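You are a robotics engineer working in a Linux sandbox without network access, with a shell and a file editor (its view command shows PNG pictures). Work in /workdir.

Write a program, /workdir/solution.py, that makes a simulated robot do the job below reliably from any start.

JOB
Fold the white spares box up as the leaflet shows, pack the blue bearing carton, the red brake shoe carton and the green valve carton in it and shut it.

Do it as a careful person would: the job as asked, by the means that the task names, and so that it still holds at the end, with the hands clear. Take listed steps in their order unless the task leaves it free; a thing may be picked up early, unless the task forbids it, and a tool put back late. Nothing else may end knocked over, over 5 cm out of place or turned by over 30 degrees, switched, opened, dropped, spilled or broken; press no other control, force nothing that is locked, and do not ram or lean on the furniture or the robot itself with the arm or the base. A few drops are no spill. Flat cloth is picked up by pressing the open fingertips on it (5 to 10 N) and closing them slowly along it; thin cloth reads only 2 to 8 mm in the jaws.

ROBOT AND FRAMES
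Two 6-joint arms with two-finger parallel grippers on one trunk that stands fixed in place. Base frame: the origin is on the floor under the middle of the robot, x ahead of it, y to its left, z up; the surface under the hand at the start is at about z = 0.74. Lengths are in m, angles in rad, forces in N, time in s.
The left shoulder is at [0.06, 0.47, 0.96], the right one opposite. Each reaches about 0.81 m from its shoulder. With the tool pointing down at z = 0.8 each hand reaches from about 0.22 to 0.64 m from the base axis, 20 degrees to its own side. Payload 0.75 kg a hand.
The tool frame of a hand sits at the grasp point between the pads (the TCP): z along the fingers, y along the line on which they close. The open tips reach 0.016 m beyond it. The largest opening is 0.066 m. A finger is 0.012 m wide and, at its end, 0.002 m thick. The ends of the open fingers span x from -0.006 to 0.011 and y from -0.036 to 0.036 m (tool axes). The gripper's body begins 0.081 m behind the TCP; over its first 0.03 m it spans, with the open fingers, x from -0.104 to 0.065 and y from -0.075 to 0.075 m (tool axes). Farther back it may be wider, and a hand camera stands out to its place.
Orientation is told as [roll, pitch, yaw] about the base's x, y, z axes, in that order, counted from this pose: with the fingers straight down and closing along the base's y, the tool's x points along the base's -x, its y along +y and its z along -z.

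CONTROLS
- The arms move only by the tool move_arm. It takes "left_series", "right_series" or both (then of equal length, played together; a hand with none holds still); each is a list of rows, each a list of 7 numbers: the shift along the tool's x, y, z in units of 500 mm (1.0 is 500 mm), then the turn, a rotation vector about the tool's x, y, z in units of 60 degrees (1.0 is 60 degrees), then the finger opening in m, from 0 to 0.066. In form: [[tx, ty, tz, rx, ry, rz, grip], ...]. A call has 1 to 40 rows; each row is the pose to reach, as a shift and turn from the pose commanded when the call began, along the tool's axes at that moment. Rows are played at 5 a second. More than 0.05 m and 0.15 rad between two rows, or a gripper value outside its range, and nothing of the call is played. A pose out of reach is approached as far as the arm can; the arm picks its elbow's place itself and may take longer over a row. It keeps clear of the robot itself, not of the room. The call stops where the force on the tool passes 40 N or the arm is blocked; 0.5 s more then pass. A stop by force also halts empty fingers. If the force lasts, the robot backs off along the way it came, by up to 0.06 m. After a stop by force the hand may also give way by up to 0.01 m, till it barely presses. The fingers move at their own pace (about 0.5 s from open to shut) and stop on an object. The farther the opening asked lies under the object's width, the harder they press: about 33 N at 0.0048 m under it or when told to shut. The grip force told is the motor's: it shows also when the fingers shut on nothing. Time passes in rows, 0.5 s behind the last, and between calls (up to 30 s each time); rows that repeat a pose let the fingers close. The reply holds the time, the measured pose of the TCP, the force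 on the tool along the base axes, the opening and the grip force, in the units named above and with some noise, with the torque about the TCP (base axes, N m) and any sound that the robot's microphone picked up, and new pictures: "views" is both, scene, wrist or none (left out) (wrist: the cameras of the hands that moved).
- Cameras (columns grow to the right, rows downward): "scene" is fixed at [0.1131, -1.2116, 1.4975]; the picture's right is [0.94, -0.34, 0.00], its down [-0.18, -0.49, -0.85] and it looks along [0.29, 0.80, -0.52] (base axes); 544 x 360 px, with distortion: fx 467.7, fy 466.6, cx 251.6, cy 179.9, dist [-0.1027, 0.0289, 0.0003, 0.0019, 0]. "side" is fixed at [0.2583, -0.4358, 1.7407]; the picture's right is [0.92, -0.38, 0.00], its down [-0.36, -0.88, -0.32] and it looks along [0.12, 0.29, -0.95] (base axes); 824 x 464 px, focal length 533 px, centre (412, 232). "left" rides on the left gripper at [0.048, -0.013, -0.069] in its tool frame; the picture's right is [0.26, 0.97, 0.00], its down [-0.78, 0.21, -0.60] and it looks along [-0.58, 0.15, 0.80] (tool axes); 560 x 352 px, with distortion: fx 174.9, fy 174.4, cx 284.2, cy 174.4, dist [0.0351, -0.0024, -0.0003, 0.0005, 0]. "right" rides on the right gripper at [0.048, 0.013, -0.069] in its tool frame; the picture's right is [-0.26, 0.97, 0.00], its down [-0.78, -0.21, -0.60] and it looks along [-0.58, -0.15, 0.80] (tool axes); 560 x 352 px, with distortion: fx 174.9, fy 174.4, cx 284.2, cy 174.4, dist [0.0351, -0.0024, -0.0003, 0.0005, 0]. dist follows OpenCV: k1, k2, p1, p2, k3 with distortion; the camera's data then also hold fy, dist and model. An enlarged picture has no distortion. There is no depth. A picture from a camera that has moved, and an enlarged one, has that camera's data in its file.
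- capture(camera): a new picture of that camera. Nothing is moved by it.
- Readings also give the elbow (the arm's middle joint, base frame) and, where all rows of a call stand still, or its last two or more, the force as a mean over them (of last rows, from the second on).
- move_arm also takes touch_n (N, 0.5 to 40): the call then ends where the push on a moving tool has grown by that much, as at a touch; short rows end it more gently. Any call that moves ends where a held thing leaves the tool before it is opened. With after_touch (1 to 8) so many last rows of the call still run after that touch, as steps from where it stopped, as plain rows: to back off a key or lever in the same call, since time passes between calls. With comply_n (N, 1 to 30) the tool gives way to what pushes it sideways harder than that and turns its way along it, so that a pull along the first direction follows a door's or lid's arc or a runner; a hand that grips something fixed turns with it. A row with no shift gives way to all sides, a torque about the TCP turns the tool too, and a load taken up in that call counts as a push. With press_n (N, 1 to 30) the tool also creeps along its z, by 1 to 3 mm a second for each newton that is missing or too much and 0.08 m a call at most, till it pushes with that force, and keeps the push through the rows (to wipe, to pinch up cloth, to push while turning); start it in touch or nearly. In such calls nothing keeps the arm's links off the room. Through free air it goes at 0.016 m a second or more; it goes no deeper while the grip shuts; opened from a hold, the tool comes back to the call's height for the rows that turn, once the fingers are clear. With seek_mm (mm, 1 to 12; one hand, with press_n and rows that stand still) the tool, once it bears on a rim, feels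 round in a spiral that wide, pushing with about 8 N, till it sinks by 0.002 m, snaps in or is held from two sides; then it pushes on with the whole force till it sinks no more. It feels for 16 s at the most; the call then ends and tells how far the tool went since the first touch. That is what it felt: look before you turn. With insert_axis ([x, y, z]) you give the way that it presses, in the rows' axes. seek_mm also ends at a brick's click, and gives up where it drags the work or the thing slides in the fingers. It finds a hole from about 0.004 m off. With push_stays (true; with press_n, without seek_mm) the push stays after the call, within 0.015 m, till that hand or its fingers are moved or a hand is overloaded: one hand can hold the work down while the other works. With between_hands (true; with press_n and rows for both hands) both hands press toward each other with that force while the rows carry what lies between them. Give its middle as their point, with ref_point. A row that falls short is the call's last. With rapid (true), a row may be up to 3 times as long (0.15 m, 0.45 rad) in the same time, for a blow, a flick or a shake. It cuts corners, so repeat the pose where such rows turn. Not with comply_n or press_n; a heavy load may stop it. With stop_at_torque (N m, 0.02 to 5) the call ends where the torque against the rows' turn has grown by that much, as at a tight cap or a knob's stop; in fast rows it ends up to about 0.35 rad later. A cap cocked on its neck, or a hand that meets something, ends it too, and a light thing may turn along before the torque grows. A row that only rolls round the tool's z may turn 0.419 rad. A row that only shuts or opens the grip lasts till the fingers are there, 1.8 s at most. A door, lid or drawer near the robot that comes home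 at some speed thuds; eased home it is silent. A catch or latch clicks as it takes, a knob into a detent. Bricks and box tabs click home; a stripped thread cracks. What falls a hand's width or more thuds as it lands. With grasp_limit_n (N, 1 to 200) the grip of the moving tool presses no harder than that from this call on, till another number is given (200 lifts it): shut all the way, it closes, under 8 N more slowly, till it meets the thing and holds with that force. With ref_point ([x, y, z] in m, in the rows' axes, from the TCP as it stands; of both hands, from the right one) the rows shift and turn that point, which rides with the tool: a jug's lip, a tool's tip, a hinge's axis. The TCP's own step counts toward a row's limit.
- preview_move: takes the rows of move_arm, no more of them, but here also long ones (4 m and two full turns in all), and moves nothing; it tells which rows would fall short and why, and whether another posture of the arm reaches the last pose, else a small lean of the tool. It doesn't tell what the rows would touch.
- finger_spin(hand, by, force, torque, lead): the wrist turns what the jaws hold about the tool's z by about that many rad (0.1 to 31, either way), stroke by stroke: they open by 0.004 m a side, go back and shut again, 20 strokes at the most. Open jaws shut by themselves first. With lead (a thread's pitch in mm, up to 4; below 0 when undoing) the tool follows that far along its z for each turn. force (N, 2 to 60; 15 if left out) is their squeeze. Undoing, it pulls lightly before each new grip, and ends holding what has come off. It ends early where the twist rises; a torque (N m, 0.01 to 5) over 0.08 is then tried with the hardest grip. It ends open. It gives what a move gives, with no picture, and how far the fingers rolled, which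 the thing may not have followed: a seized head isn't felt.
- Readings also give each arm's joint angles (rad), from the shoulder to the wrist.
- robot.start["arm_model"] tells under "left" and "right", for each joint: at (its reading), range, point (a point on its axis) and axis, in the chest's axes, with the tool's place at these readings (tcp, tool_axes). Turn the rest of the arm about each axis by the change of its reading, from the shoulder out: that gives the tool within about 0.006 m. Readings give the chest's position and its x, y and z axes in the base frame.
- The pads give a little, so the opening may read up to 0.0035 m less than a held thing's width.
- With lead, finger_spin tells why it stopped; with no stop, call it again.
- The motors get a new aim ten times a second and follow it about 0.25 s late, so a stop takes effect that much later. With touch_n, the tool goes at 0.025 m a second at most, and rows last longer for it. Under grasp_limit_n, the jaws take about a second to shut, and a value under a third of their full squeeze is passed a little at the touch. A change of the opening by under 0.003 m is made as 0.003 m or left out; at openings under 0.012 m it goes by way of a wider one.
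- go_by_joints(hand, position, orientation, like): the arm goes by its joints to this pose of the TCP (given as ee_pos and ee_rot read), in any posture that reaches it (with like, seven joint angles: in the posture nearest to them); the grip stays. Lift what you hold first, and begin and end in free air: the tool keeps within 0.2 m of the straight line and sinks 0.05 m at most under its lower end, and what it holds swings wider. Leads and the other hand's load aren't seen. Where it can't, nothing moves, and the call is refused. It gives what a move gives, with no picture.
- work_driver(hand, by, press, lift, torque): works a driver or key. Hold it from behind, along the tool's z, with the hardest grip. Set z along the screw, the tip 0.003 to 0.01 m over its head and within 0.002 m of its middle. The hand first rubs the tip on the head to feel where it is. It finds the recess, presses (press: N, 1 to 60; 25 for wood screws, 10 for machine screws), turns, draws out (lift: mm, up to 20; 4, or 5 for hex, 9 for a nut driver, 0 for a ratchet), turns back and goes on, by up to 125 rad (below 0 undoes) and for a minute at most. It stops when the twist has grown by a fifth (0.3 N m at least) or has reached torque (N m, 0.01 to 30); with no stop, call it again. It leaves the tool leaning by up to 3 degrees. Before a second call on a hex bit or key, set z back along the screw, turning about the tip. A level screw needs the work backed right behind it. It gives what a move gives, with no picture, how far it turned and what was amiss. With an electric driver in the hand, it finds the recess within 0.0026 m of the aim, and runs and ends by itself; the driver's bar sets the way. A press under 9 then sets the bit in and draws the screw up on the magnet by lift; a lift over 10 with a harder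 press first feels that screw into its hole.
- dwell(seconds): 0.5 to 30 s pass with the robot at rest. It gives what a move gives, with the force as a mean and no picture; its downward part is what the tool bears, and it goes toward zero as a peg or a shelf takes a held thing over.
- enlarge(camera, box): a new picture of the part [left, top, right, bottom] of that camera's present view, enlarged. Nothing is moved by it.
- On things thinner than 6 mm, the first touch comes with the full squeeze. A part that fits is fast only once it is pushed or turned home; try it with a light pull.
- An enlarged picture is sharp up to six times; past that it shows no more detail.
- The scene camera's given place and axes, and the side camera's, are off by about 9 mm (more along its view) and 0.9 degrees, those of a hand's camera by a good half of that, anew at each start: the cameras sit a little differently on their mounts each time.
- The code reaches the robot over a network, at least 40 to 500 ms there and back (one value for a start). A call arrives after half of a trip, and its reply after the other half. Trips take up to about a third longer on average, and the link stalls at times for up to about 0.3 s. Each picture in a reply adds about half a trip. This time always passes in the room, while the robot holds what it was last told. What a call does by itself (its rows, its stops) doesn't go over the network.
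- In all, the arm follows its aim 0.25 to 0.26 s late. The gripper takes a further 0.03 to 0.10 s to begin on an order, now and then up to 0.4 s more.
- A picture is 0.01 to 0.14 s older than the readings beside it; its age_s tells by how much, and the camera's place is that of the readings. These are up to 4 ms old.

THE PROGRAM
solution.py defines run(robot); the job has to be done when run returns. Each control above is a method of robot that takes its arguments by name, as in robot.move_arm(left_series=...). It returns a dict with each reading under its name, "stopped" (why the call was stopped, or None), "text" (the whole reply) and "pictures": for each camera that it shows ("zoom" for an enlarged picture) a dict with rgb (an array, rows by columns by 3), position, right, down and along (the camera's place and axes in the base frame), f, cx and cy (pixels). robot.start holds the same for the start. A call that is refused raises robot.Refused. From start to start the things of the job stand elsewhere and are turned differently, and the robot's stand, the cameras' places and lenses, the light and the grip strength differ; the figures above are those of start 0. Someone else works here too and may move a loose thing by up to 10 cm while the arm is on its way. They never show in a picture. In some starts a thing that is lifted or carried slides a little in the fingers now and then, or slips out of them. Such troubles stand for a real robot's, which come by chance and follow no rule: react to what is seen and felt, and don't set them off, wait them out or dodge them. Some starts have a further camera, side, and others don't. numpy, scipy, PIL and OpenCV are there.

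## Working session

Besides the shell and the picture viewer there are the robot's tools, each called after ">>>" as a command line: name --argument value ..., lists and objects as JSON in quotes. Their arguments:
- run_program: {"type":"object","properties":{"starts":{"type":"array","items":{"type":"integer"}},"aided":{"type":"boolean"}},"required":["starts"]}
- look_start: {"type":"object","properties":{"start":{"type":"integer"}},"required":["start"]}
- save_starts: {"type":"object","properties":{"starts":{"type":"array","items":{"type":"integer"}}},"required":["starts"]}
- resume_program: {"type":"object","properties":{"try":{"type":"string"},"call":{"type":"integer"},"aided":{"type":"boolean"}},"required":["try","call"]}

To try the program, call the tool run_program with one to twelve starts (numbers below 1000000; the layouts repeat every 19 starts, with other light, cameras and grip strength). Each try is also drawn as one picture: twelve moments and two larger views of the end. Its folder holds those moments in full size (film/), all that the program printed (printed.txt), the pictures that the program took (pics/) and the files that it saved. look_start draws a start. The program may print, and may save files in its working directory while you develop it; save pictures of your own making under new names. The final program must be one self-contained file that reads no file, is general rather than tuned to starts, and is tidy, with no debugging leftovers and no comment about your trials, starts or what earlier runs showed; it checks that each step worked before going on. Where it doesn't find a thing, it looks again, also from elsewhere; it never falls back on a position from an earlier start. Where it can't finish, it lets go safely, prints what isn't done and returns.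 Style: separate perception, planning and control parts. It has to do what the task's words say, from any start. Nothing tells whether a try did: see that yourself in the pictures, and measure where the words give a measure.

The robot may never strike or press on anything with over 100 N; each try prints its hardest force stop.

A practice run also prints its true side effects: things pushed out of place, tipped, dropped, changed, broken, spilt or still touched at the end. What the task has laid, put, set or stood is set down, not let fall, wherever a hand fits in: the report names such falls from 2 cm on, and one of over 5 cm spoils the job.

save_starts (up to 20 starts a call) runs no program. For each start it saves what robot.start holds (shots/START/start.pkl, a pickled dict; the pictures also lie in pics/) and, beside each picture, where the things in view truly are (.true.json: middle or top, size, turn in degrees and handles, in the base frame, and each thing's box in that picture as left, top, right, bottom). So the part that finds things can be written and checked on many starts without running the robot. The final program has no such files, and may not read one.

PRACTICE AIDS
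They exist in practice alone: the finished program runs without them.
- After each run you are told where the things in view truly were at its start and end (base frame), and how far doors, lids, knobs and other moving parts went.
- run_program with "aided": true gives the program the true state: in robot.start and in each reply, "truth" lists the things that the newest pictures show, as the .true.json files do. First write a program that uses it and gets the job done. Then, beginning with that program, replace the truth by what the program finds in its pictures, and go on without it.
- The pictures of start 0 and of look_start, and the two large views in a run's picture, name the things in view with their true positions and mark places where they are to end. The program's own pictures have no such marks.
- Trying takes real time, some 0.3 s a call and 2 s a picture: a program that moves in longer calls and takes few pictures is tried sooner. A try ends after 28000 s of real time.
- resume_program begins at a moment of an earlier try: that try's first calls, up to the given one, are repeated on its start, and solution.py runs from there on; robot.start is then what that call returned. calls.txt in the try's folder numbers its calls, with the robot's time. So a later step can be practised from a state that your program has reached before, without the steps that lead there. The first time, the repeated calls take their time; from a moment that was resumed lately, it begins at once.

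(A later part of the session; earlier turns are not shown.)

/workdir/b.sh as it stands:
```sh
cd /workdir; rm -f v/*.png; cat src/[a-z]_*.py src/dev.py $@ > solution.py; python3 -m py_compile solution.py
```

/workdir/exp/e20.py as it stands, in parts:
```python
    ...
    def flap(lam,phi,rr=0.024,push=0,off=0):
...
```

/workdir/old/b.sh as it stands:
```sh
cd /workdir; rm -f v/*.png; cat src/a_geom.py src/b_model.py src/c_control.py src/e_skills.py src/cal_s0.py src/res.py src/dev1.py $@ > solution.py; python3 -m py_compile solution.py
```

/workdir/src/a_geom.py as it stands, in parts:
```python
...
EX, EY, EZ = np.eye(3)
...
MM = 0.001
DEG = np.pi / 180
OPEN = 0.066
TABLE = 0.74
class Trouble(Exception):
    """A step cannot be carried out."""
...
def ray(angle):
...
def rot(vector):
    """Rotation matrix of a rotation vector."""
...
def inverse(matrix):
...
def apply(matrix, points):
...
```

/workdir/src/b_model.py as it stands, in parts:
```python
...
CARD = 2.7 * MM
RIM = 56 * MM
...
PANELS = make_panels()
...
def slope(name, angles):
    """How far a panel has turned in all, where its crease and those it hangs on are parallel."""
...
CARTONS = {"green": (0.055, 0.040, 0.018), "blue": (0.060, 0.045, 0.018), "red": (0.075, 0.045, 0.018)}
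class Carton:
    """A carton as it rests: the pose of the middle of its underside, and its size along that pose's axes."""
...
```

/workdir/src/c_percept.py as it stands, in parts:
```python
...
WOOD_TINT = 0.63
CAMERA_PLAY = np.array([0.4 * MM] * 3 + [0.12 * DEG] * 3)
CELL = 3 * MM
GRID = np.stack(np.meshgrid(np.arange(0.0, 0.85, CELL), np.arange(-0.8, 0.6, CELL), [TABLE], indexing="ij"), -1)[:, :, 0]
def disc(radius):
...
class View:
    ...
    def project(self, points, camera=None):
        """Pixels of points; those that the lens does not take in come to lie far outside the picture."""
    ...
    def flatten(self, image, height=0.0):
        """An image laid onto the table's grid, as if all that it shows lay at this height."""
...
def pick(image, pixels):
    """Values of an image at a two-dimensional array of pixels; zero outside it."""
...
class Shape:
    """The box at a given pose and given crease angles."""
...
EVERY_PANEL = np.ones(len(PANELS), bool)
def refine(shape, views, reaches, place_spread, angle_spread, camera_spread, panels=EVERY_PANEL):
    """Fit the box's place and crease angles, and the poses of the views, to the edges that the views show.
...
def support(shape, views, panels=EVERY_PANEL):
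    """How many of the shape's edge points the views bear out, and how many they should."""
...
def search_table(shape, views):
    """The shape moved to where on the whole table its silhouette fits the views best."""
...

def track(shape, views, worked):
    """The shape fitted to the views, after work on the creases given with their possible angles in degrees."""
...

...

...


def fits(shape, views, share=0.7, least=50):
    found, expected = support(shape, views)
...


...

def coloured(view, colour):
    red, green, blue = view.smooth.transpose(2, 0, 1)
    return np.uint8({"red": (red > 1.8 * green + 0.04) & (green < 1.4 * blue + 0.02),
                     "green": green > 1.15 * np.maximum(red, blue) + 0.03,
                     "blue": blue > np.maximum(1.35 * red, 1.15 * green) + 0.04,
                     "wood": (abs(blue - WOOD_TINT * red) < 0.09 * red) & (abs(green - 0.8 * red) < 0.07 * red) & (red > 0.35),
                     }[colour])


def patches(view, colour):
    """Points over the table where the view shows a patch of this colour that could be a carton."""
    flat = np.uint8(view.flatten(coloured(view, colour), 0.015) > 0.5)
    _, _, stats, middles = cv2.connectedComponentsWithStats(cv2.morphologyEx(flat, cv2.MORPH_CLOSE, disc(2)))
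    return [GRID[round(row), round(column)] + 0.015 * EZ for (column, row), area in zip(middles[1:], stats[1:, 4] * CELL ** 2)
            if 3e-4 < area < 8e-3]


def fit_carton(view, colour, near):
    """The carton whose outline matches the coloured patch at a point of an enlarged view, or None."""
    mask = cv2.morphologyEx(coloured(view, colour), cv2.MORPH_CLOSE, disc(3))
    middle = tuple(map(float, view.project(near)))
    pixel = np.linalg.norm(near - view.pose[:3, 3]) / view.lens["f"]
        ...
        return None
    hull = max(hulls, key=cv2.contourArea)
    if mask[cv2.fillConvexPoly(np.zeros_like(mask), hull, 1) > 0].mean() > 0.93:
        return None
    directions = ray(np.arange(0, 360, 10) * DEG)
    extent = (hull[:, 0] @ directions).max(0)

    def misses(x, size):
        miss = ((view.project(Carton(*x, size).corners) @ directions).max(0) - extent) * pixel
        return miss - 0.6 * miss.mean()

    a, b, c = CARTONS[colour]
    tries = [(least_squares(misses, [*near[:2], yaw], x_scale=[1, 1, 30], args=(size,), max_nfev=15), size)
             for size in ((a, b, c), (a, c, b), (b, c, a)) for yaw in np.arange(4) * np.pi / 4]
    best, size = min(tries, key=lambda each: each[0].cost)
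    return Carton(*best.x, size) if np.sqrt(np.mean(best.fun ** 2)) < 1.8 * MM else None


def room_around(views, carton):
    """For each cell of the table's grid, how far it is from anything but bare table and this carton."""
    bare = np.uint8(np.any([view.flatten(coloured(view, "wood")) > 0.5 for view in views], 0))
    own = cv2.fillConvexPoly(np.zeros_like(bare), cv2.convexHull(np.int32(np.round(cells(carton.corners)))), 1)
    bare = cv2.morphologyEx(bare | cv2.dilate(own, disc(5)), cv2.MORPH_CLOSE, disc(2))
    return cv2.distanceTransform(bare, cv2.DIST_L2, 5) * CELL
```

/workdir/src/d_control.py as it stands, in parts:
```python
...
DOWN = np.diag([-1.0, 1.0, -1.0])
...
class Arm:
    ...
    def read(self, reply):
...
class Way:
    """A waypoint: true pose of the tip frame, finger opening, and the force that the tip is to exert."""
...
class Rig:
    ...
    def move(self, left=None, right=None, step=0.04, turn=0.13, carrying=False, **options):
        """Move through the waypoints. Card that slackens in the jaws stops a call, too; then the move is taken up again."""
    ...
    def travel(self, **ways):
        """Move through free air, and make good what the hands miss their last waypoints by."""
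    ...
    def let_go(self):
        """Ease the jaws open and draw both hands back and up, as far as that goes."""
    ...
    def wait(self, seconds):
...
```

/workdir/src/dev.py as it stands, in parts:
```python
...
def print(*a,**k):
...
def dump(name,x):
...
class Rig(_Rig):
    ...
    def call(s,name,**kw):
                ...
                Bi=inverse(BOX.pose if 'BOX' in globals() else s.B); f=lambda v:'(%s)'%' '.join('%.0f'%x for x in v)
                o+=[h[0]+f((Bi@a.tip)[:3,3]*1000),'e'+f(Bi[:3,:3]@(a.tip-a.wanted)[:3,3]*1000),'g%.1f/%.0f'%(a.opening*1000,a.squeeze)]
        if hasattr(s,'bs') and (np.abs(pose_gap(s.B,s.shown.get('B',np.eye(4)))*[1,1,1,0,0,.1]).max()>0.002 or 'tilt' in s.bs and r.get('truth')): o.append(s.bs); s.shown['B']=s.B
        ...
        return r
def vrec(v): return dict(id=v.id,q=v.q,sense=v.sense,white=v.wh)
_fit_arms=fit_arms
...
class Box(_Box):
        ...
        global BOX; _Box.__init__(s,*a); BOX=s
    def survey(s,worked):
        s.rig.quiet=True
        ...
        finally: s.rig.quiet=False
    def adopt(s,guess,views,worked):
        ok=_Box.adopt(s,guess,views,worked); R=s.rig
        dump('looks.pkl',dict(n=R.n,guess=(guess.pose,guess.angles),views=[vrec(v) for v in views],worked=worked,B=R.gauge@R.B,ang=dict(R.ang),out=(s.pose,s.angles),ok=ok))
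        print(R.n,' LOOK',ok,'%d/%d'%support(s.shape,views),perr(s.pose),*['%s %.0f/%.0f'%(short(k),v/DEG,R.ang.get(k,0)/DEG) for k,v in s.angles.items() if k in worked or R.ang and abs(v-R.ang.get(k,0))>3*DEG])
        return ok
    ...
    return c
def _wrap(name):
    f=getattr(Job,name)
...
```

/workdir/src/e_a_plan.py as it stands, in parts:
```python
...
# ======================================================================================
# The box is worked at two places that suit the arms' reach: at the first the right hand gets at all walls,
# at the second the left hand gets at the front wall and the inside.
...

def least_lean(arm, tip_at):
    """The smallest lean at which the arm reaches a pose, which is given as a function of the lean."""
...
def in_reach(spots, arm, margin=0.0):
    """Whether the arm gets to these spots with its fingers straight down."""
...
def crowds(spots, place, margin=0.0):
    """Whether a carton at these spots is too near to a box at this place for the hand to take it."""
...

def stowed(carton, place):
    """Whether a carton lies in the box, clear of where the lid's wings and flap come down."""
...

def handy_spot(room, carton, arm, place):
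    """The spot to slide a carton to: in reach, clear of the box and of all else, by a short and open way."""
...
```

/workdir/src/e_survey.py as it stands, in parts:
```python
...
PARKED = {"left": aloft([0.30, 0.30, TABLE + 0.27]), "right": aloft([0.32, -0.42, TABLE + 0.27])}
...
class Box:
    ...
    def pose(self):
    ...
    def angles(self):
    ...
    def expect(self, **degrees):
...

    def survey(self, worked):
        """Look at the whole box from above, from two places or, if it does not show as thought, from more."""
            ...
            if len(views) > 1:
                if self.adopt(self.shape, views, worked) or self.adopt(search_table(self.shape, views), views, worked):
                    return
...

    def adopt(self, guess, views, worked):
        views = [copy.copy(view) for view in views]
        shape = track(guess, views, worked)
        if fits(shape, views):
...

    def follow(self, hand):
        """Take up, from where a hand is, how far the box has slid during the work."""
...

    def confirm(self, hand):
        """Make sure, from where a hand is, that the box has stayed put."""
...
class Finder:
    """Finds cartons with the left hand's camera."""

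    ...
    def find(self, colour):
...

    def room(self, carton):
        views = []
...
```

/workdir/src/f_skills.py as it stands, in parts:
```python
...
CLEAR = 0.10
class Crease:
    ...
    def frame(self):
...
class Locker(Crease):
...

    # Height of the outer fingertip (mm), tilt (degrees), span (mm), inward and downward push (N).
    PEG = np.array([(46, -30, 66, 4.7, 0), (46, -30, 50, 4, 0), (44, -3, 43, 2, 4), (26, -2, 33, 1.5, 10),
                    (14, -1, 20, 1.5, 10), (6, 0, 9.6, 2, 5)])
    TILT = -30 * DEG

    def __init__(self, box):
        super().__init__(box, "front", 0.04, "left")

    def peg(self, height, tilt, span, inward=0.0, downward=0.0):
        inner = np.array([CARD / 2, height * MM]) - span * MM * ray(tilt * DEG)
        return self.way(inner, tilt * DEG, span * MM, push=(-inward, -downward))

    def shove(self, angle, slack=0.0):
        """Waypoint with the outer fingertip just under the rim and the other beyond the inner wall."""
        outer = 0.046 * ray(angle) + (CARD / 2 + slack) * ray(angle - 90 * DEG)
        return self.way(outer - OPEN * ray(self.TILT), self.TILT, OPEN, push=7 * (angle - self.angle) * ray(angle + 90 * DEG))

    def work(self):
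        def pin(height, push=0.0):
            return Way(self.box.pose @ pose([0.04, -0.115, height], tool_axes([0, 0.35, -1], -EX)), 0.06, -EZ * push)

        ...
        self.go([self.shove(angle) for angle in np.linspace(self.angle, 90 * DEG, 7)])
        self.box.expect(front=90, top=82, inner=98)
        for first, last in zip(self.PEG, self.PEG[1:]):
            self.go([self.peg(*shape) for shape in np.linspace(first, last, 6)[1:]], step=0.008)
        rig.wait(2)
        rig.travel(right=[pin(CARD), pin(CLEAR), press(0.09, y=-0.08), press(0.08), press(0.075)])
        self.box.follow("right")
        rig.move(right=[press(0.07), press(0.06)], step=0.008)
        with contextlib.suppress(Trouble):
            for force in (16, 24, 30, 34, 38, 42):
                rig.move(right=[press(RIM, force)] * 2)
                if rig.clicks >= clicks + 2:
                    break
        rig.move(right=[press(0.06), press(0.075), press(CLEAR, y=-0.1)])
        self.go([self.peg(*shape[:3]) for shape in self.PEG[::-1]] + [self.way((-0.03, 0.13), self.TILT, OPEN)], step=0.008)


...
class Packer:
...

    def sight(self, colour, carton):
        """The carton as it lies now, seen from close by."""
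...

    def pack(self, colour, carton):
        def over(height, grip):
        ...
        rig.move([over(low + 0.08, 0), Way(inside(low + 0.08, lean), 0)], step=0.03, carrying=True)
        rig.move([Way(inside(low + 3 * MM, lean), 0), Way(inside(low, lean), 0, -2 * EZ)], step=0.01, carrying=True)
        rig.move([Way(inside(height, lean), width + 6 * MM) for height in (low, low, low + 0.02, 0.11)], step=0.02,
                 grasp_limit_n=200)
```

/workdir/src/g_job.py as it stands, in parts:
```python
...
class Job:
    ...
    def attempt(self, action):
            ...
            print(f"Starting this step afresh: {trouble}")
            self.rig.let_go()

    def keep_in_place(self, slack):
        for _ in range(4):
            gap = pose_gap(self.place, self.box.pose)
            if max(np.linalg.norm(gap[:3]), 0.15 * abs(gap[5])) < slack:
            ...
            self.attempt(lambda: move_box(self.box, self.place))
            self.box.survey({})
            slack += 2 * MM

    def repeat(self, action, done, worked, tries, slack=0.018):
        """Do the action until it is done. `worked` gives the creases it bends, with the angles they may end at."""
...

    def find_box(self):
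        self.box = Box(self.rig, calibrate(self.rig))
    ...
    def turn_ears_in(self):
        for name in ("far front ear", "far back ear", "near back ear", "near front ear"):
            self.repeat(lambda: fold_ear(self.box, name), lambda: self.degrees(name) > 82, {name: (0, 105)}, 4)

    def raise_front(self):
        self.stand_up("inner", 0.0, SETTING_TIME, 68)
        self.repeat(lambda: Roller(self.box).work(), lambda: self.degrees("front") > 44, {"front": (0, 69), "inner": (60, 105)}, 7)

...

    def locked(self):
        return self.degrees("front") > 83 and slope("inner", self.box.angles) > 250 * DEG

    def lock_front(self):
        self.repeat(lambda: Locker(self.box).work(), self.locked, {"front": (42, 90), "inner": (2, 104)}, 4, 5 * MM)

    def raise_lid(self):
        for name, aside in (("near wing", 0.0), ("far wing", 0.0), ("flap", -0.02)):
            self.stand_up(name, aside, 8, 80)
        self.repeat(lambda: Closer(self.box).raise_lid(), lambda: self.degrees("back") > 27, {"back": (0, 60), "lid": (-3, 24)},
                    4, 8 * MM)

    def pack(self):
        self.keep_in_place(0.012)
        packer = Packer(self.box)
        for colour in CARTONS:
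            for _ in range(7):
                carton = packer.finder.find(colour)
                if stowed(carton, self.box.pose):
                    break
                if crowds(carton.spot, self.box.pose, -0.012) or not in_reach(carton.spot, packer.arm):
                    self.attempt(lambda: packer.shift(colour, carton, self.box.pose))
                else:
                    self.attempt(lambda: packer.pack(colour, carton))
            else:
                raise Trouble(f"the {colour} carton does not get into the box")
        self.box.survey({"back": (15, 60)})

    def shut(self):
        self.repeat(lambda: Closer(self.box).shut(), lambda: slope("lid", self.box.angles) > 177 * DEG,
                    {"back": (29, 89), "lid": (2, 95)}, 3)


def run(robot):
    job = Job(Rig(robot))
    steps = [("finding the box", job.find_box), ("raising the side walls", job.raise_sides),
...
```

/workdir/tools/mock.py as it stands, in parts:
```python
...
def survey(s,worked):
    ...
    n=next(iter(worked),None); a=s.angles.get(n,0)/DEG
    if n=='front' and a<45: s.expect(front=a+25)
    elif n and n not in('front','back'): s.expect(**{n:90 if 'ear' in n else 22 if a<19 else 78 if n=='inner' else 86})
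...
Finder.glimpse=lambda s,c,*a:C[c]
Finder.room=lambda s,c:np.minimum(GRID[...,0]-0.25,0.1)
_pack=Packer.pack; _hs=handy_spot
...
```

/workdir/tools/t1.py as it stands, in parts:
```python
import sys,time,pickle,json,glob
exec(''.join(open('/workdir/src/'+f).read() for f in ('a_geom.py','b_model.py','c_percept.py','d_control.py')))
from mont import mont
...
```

```bash
cd /workdir && cp -r src old/src_050 && cat > /tmp/e.py <<'EOF'
import re
def sub(f,a,b,n=1):
    p='/workdir/src/'+f; s=open(p).read()
    assert s.count(a)>=1,(f,a)
    if n==1: assert s.count(a)==1,(f,a,s.count(a))
    open(p,'w').write(s.replace(a,b))
def block(f,start,end,new):
    p='/workdir/src/'+f; s=open(p).read(); i=s.index(start); j=s.index(end,i+1) if end else len(s)
    open(p,'w').write(s[:i]+new+s[j:])
EOF
cp /tmp/e.py tools/ed.py; cat > /tmp/a.py <<'EOF'
exec(open('/workdir/tools/ed.py').read())
block('c_percept.py','def track(','def fits(','''def track(shape, views, outcomes):
    """The shape fitted to the views, after work that may have left the creases at any of these sets of angles."""
    moving = np.any([shape.CARRIES[name] for name in outcomes[0]] + [~EVERY_PANEL], 0)
    shape = refine(shape, views, (16, 12, 8, 5, 3), [0.015, 0.015, 5 * DEG], {}, CAMERA_PLAY, ~moving)[0]

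    def merit(candidate):
        found, expected = support(candidate, views, moving)
        return found / (expected + 10)

    shape = max(map(shape.bent, outcomes), key=merit)
    loose = {name: 1.5 * DEG for name, angle in shape.angles.items() if angle} | dict.fromkeys(outcomes[0], 4 * DEG)
    return refine(shape, views, (4, 3, 2), [5 * MM, 5 * MM, 2 * DEG], loose, CAMERA_PLAY)[0]


''')
block('c_percept.py','def coloured(','def patches(','''def coloured(view, colour):
    red, green, blue = view.smooth.transpose(2, 0, 1)
    return np.uint8({"red": (red > 1.6 * green + 0.04) & (green < 1.25 * blue + 0.02),
                     "green": green > 1.1 * np.maximum(red, blue) + 0.03,
                     "blue": blue > np.maximum(1.2 * red, 1.1 * green) + 0.04,
                     "wood": (abs(blue - WOOD_TINT * red) < 0.09 * red) & (abs(green - 0.8 * red) < 0.07 * red) & (red > 0.35),
                     }[colour])


def contents(view, place):
    """For each carton that a view from above shows in the box, the cells that it covers, in the box frame."""
    local, found = apply(inverse(place), GRID)[..., :2], {}
    for colour in CARTONS:
        shows = (view.flatten(coloured(view, colour), 0.02) > 0.5) & np.all(abs(local) < [0.12, 0.095], -1)
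        shows = cv2.morphologyEx(np.uint8(shows), cv2.MORPH_OPEN, disc(1)) > 0
        if shows.sum() * CELL ** 2 > 2e-4:
            found[colour] = local[shows]
    return found


''')
block('c_percept.py','    hull = max(hulls','def room_around','''    hull = max(hulls, key=cv2.contourArea)
    patch, pale = cv2.fillConvexPoly(np.zeros_like(mask), hull, 1) > 0, (view.white > 0.17) & (mask == 0)
    if pale[patch].mean() < 0.08:
        return None
    # Where fingers hide the carton or glare pales it, it may reach beyond the patch.
    veiled = cv2.morphologyEx(np.uint8(patch | pale | (view.clear == 0)), cv2.MORPH_OPEN, disc(4))
    beyond = cv2.distanceTransform(1 - veiled, cv2.DIST_L2, 5)
    directions = ray(np.arange(0, 360, 10) * DEG)
    extent = (hull[:, 0] @ directions).max(0)

    def misses(x, size):
        corners = view.project(Carton(*x, size).corners)
        spill = np.maximum(extent - (corners @ directions).max(0) + MM / pixel, 0)
        return pixel * np.r_[spill, pick(beyond, (2 * corners + corners[:, None]) / 3).ravel()]

    a, b, c = CARTONS[colour]
    for size in (a, b, c), (a, c, b), (b, c, a):
        best = min((least_squares(misses, [*near[:2], yaw], x_scale=[1, 1, 30], args=(size,), max_nfev=20, jac=slopes(misses))
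                    for yaw in np.arange(4) * np.pi / 4), key=lambda fit: fit.cost)
        carton = Carton(*best.x, size)
        whole = cv2.contourArea(cv2.convexHull(np.float32(view.project(carton.corners))))
        if best.fun.max() < 4 * MM and cv2.contourArea(hull) > 0.6 * whole:
            return carton
    return None


''')
sub('c_percept.py','''        best = min((least_squares(misses, [*near[:2], yaw], x_scale=[1, 1, 30], args=(size,), max_nfev=20, jac=slopes(misses))
''','''        best = min((least_squares(misses, [*near[:2], yaw], slopes, x_scale=[1, 1, 30], args=(size,), max_nfev=20)
''')
sub('c_percept.py','''    a, b, c = CARTONS[colour]
''','''    def slopes(x, size):
        return np.transpose([(misses(x + step, size) - misses(x - step, size)) / (2 * step.max())
                             for step in np.diag([0.4 * MM, 0.4 * MM, 0.01])])

    a, b, c = CARTONS[colour]
''')
# survey
sub('e_survey.py','def survey(self, worked):','def survey(self, outcomes=({},)):')
sub('e_survey.py','''if self.adopt(self.shape, views, worked) or self.adopt(search_table(self.shape, views), views, worked):''','''if self.adopt(self.shape, views, outcomes) or self.adopt(search_table(self.shape, views), views, outcomes):''')
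sub('e_survey.py','def adopt(self, guess, views, worked):','def adopt(self, guess, views, outcomes=({},)):')
sub('e_survey.py','track(guess, views, worked)','track(guess, views, outcomes)')
block('e_survey.py','    def follow(','    def confirm(','')
sub('e_survey.py','''    def room(self, carton):''','''    def look_into(self, place):
        """What lies in the box, as the right hand's camera shows it between the fingers."""
        self.rig.move([PARKED["left"]])
        self.rig.move(right=[Way(place @ pose([0.04, 0.015, 0.23], rot(EX * 8 * DEG) @ DOWN), OPEN)] * 2)
        return contents(self.rig.view("right"), place)

    def room(self, carton):''')
sub('e_survey.py','"""Finds cartons with the left hand\'s camera."""','"""Finds cartons: on the table with the left hand\'s camera, in the box with the right one\'s."""')
block('e_a_plan.py','# The box is worked','BERTHS','''# The box is worked at three places that suit the arms' reach: at the first the right hand gets at all walls, at the
# second at the lid's wings and flap, and at the third the left hand gets at the front wall and the inside.

FOLDING_PLACE = pose([0.41, -0.235, TABLE])
LID_PLACE = pose([0.43, -0.115, TABLE], rot(EZ * -6 * DEG))
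PACKING_PLACE = pose([0.378, -0.085, TABLE], rot(EZ * 11 * DEG))
''')
sub('e_a_plan.py','def least_lean(','''def outcomes(degrees):
    """All sets of crease angles that can be put together from these choices for each crease."""
    return [dict(zip(degrees, np.multiply(each, DEG))) for each in itertools.product(*degrees.values())]


def least_lean(''')
block('e_a_plan.py','def stowed(','def handy_spot','''def astray(covered):
    """The shift that gets a carton that covers these points in the box clear of the lid's wings and flap."""
    return np.maximum([-0.091, -0.083] - covered.min(0), 0) + np.minimum([0.091, 0.068] - covered.max(0), 0)


''')
# locker
block('f_skills.py','    # Height of the outer fingertip','    def shove(','''    # Height of the outer fingertip (mm), tilt (degrees), span (mm), inward and downward push (N).
    PEG = np.array([(46, -30, 66, 4.7, 0), (46, -30, 50, 4, 0), (44, -3, 43, 2, 4), (27, -2, 33, 1.5, 10),
                    (21, -1, 20, 1.5, 7), (19, 0, 9.6, 1.5, 2)])
    TILT = -30 * DEG
    SQUEEZE_N = 12
    # Downward push (N) of the left hand, whose inner pad drags the inner wall along, and of the right one on the rim.
    PUSHES = ((6, 16), (12, 24), (16, 28), (21, 30), (26, 31), (31, 33), (34, 37), (34, 41))

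    def __init__(self, box):
        super().__init__(box, "front", 0.04, "left")
        self.stiffness = np.clip(1 - box.angles["top"] / (40 * DEG), 0, 1)

    def peg(self, height, tilt, span, inward=0.0, downward=0.0):
        inner = np.array([CARD / 2, height * MM]) - span * MM * ray(tilt * DEG)
        return self.way(inner, tilt * DEG, span * MM, push=(-inward, -downward * self.stiffness))

    def clamp(self, downward):
        return Way(self.peg(*self.PEG[-1]).tip, 0, -EZ * downward)

''')
block('f_skills.py','        self.box.expect(front=90, top=82','        rig.move(right=[press(0.06), press(0.075)','''        for first, last in zip(self.PEG, self.PEG[1:]):
            self.go([self.peg(*shape) for shape in np.linspace(first, last, 6)[1:]], step=0.008)
        self.go([self.clamp(2)] * 3)
        rig.wait(2)
        rig.travel(right=[pin(CARD), pin(CLEAR), press(0.09, y=-0.08), press(0.08), press(0.075)])
        rig.move(right=[press(0.07), press(0.06)], step=0.008)
        self.go([self.clamp(2)] * 2, grasp_limit_n=self.SQUEEZE_N)
        with contextlib.suppress(Trouble):
            for left, right in self.PUSHES:
                rig.move([self.clamp(left)] * 2, [press(RIM, right)] * 2)
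                if rig.clicks >= clicks + 2:
                    break
''')
sub('f_skills.py','''        rig.move(right=[press(0.06), press(0.075), press(CLEAR, y=-0.1)])
        self.go([self.peg(*shape[:3]) for shape in self.PEG[::-1]] + [self.way((-0.03, 0.13), self.TILT, OPEN)], step=0.008)
''','''        self.go([self.clamp(0)])
        rig.move(right=[press(0.06), press(0.075), press(CLEAR, y=-0.1)])
        self.go([self.peg(*shape[:3]) for shape in self.PEG[-2::-1]] + [self.way((-0.03, 0.13), self.TILT, OPEN)],
                step=0.008, grasp_limit_n=200)
''')
sub('f_skills.py','''        rig.move([Way(inside(low + 3 * MM, lean), 0), Way(inside(low, lean), 0, -2 * EZ)], step=0.01, carrying=True)
''','''        rig.move([Way(inside(low + 0.015, lean), 0)], step=0.01, carrying=True)
        rig.move([Way(inside(low, lean), 0, -2 * EZ)] * 2, step=0.005, grasp_limit_n=4)
''')
sub('f_skills.py','''    def pack(self, colour, carton):''','''    def tidy(self, covered):
        """Slide a carton that covers these points in the box away from the walls, with the right hand."""
        shift, arm = astray(covered), self.rig.arms["right"]
        middle = (covered.min(0) + covered.max(0)) / 2 + 8 * MM * np.sign(shift)
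        first, last = (apply(self.box.pose, [*spot, CARD + 0.018]) for spot in (middle, middle + shift + 8 * MM * np.sign(shift)))
        self.rig.travel(right=[stand(arm, first + height * EZ, 6 * DEG) for height in (0.15, 0.06)])
        drag(self.rig, {"right": (first, last, 6 * DEG)}, 4)

    def pack(self, colour, carton):''')
# job
sub('g_job.py','self.box.survey({})','self.box.survey()')
block('g_job.py','    def repeat(','    def find_box','''    def repeat(self, action, done, results, tries, slack=0.018):
        """Do the action until it is done. `results` holds the sets of crease angles that it may end with."""
        for _ in range(tries):
            if not done():
                self.keep_in_place(slack)
                self.attempt(action)
                self.box.survey(results)
        if not done():
            raise Trouble("the card does not stay as it should: " + ", ".join(results[0]))

    def stand_up(self, name, aside, hold, least):
        ears = [ear for ear, panel in PANELS.items() if panel.parent == name]
        results = [result for splay in ((0, -5, -10) if ears else (0,))
                   for result in outcomes({name: range(0, 99, 2)} | dict.fromkeys(ears, [splay]))]
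        self.repeat(lambda: Folder(self.box, name, aside).work(hold), lambda: self.degrees(name) > least, results, 10)

''')
sub('g_job.py','''            self.repeat(lambda: fold_ear(self.box, name), lambda: self.degrees(name) > 82, {name: (0, 105)}, 4)''','''            self.repeat(lambda: fold_ear(self.box, name), lambda: self.degrees(name) > 82,
                        outcomes({name: range(-12, 105, 2)}), 4)''')
sub('g_job.py','''lambda: self.degrees("front") > 44, {"front": (0, 69), "inner": (60, 105)}, 7)''','''lambda: self.degrees("front") > 43, outcomes({"front": range(70)}), 7)''')
block('g_job.py','    def locked(','def run(','''    def lock_front(self):
        sprung = outcomes({"front": range(30, 72), "top": (0, 16, 32), "inner": [80]})
        locked = outcomes({"front": [90], "top": [82], "inner": [98]})
        self.repeat(lambda: Locker(self.box).work(), lambda: self.degrees("front") > 83, locked + sprung, 5, 5 * MM)

    def raise_lid(self):
        self.place = LID_PLACE
        for name, aside in (("near wing", 0.0), ("far wing", 0.0), ("flap", -0.02)):
            self.stand_up(name, aside, 8, 80)
        self.place = PACKING_PLACE
        self.repeat(lambda: Closer(self.box).raise_lid(), lambda: self.degrees("back") > 27, outcomes({"back": range(60)}), 4, 8 * MM)

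    def pack(self):
        packer = Packer(self.box)
        for _ in range(18):
            self.keep_in_place(0.012)
            inside = packer.finder.look_into(self.box.pose)
            strays = [covered for covered in inside.values() if astray(covered).any()]
            missing = [colour for colour in CARTONS if colour not in inside]
            if not strays and not missing:
                return
            if not self.attempt(lambda: packer.tidy(strays[0]) if strays else packer.fetch(missing[0])) or strays:
                self.box.survey()
        raise Trouble("a carton does not get into the box")

    def shut(self):
        self.box.survey(outcomes({"back": range(15, 60)}))
        self.repeat(lambda: Closer(self.box).shut(), lambda: slope("lid", self.box.angles) > 177 * DEG,
                    outcomes({"back": range(29, 90, 3), "lid": range(2, 97, 2)}), 3)


''')
sub('g_job.py','''            self.rig.let_go()

    def keep''','''            self.rig.let_go()
            return False
        return True

    def keep''')
sub('f_skills.py','''    def sight(self, colour, carton):''','''    def fetch(self, colour):
        """Pack a carton or, where the hand cannot take it, slide it to a better spot."""
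        carton = self.finder.find(colour)
        if crowds(carton.spot, self.box.pose, -0.012) or not in_reach(carton.spot, self.arm):
            self.shift(colour, carton, self.box.pose)
        else:
            self.pack(colour, carton)

    def sight(self, colour, carton):''')
sub('dev.py','def survey(s,worked):','def survey(s,worked=({},)):')
sub('dev.py','def adopt(s,guess,views,worked):','def adopt(s,guess,views,worked=({},)):')
sub('dev.py','if k in worked or','if k in worked[0] or')
sub('dev.py',"def vrec(v): return dict(id=v.id,","def vrec(v): return dict(id=v.id,hand=v.hand,")
sub('dev.py','def _wrap(name):','''_contents=contents
def contents(view,place):
    c=_contents(view,place); dump('contents.pkl',dict(n=RIG.n,view=vrec(view),place=place))
    print(RIG.n,' INSIDE',*['%s %d %s %s'%(k,len(v),(v.min(0)*1000).round(),(v.max(0)*1000).round()) for k,v in c.items()]); return c
def _wrap(name):''')
sub('dev.py',"'g%.1f/%.0f'%(a.opening*1000,a.squeeze)]","'g%.1f/%.0f'%(a.opening*1000,a.squeeze)]+['F%.0f'%np.linalg.norm(a.force)]*int(np.linalg.norm(a.force)>22)")
EOF
python3 /tmp/a.py; sh b.sh
cat > tools/t_cart.py <<'EOF'
exec(open('/workdir/tools/rp.py').read())
for d in sys.argv[1:]:
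    R=Run(d)
    for c in R.cartons:
        v=R.view(c['view']); t0=time.time(); f=fit_carton(v,c['colour'],c['near']); t=c['t']
        print(d[5:],c['n'],os.path.basename(v.file),c['colour'],f and (f.size*1000,)+((((f.spot-apply(R.gauge,t[0]['centre']))[:2]*1000).round(1),round(float((np.arctan2(f.pose[1,0],f.pose[0,0])/DEG-t[0]['yaw']+90)%180-90))) if t else ()),'%.2f'%(time.time()-t0))
EOF
python3 tools/t_cart.py runs/050_start*
```

```text
050_start0 248 292_zoom.png green (array([55., 40., 18.]), array([ 2.9, -1.8]), -1) 0.09
050_start0 255 300_zoom.png green (array([55., 40., 18.]), array([ 1.7, -3.2]), 0) 0.10
050_start0 261 306_zoom.png green (array([55., 40., 18.]), array([ 1.4, -1.3]), -1) 0.04
050_start0 264 309_zoom.png blue (array([60., 45., 18.]), array([ 1.4, -2.1]), 0) 0.04
050_start0 267 312_zoom.png red (array([75., 45., 18.]), array([-0.1, -1.7]), 0) 0.05
050_start1 275 319_zoom.png green (array([55., 40., 18.]), array([-0.4, -1.8]), 1) 0.04
050_start1 278 322_zoom.png blue (array([60., 45., 18.]), array([-2.1, -2.1]), 0) 0.04
050_start1 281 325_zoom.png red (array([75., 45., 18.]), array([-1.5, -1.8]), 1) 0.04
050_start1 518 574_zoom.png green (array([55., 40., 18.]), array([-0.3, -1.8]), 1) 0.04
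050_start1 521 577_zoom.png green (array([55., 40., 18.]), array([ 1. , -2.2]), 1) 0.03
050_start1 530 586_zoom.png green (array([55., 40., 18.]), array([ 0.6, -2.8]), 0) 0.04
050_start1 533 589_zoom.png blue (array([60., 45., 18.]), array([-1.9, -2.4]), -1) 0.04
050_start1 536 592_zoom.png blue (array([60., 45., 18.]), array([ 0.1, -2.1]), 1) 0.05
050_start1 545 602_zoom.png blue None 0.12
050_start1 550 607_zoom.png blue (array([60., 45., 18.]), array([ 0.9, -3.3]), 1) 0.04
050_start1 553 610_zoom.png blue (array([60., 18., 45.]), array([-11.3,  -1.8]), -2) 0.07
050_start3 306 350_zoom.png green (array([55., 40., 18.]), array([-1.1, -1.9]), 0) 0.04
050_start3 309 353_zoom.png blue (array([60., 45., 18.]), array([ 0.6, -1.5]), 0) 0.04
050_start3 312 356_zoom.png red (array([75., 45., 18.]), array([-1.8, -1.8]), 1) 0.05
```

```bash
cd /workdir && cat > /tmp/a.py <<'EOF'
exec(open('/workdir/tools/ed.py').read())
sub('c_percept.py','''        carton = Carton(*best.x, size)
        whole = cv2.contourArea(cv2.convexHull(np.float32(view.project(carton.corners))))
        if best.fun.max() < 4 * MM and cv2.contourArea(hull) > 0.6 * whole:
            return carton
''','''        if best.fun.max() < 4 * MM:
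            carton = Carton(*best.x, size)
            whole = cv2.convexHull(np.float32(view.project(carton.corners)))
            return carton if cv2.contourArea(hull) > 0.6 * cv2.contourArea(whole) else None
''')
s=open('/workdir/tools/mock.py').read()
s=s.replace("def survey(s,worked):","def survey(s,worked=({},)):\n    worked=worked[0]").replace("if n=='front' and a<45:","if 'top' in worked: s.expect(front=90,top=82,inner=98)\n    elif n=='front' and a<45:")
s=s.replace("Finder.room=","""def look_into(s,place):
    s.rig.move([PARKED["left"]]); s.rig.move(right=[Way(place @ pose([0.04, 0.015, 0.23], rot(EX * 8 * DEG) @ DOWN), OPEN)] * 2)
    return {k:apply(inverse(place),c.corners)[:,:2] for k,c in C.items() if abs(apply(inverse(place),c.spot)).max()<0.08}
Finder.look_into=look_into
Finder.room=""")
open('/workdir/tools/mock.py','w').write(s)
EOF
python3 /tmp/a.py; sh b.sh; python3 tools/mock.py 0 17
cat > tools/t_look.py <<'EOF'
exec(open('/workdir/tools/rp.py').read())
for d in sys.argv[1:]:
    R=Run(d); bad=0; low=1
    for l in R.looks:
        w=l['worked']
        if len(l['views'])<2 or not l['ang']: continue
        if isinstance(w,dict):
            n=next(iter(w),None)
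            if n is None: continue
            elif n=='front' and w[n][0]>0: w=outcomes({"front": [90], "top": [82], "inner": [98]})+outcomes({"front": range(30, 72), "top": (0, 16, 32), "inner": [80]})
            elif n=='front': w=outcomes({n:range(70)}); l['guess'][1]['inner']=80*DEG
            elif n=='back': w=outcomes({n:range(60)})
            elif 'side' in n: w=[r for sp in (0,-5,-10) for r in outcomes({n:range(0,99,2)}|{e:[sp] for e,p in PANELS.items() if p.parent==n})]
            else: w=outcomes({n:range(-12,105,2)})
        vs=[R.view(v) for v in l['views']]; t=time.time(); sh=track(Shape(*l['guess']),vs,w); f,n=support(sh,vs)
        if max([abs(sh.angles[k]-l['ang'].get(k,0)) for k in w[0]]+[0])>3*DEG or f<.8*n: print(d[5:],l['n'],'%d/%d'%(f,n),*['%s %.0f/%.0f'%(short(k),sh.angles[k]/DEG,l['ang'].get(k,0)/DEG) for k in w[0]],'%.1fs'%(time.time()-t))
EOF
python3 tools/t_look.py runs/050_start*
```

```text
The box is folded, packed and shut.
0 mock ok 719 249
The box is folded, packed and shut.
17 mock ok 698 240
050_start0 189 386/395 inner 30/27 0.4s
050_start0 340 390/397 front 53/52 top 35/30 inner 77/79 0.8s
050_start0 376 324/328 front 91/90 top 82/78 inner 98/101 0.7s
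050_start0 411 329/333 front 90/90 top 83/84 inner 99/95 0.7s
050_start1 216 383/397 inner 32/25 0.4s
050_start1 350 385/395 front 44/43 top 35/30 inner 77/79 0.9s
050_start2 242 143/354 inner 4/32 0.3s
050_start2 242 332/350 inner 39/32 0.3s
050_start3 348 409/419 front 53/52 top 37/33 inner 80/80 0.6s
050_start3 418 340/346 front 91/90 top 83/78 inner 99/101 0.8s
050_start3 445 342/347 front 91/90 top 82/86 inner 97/93 0.9s
```

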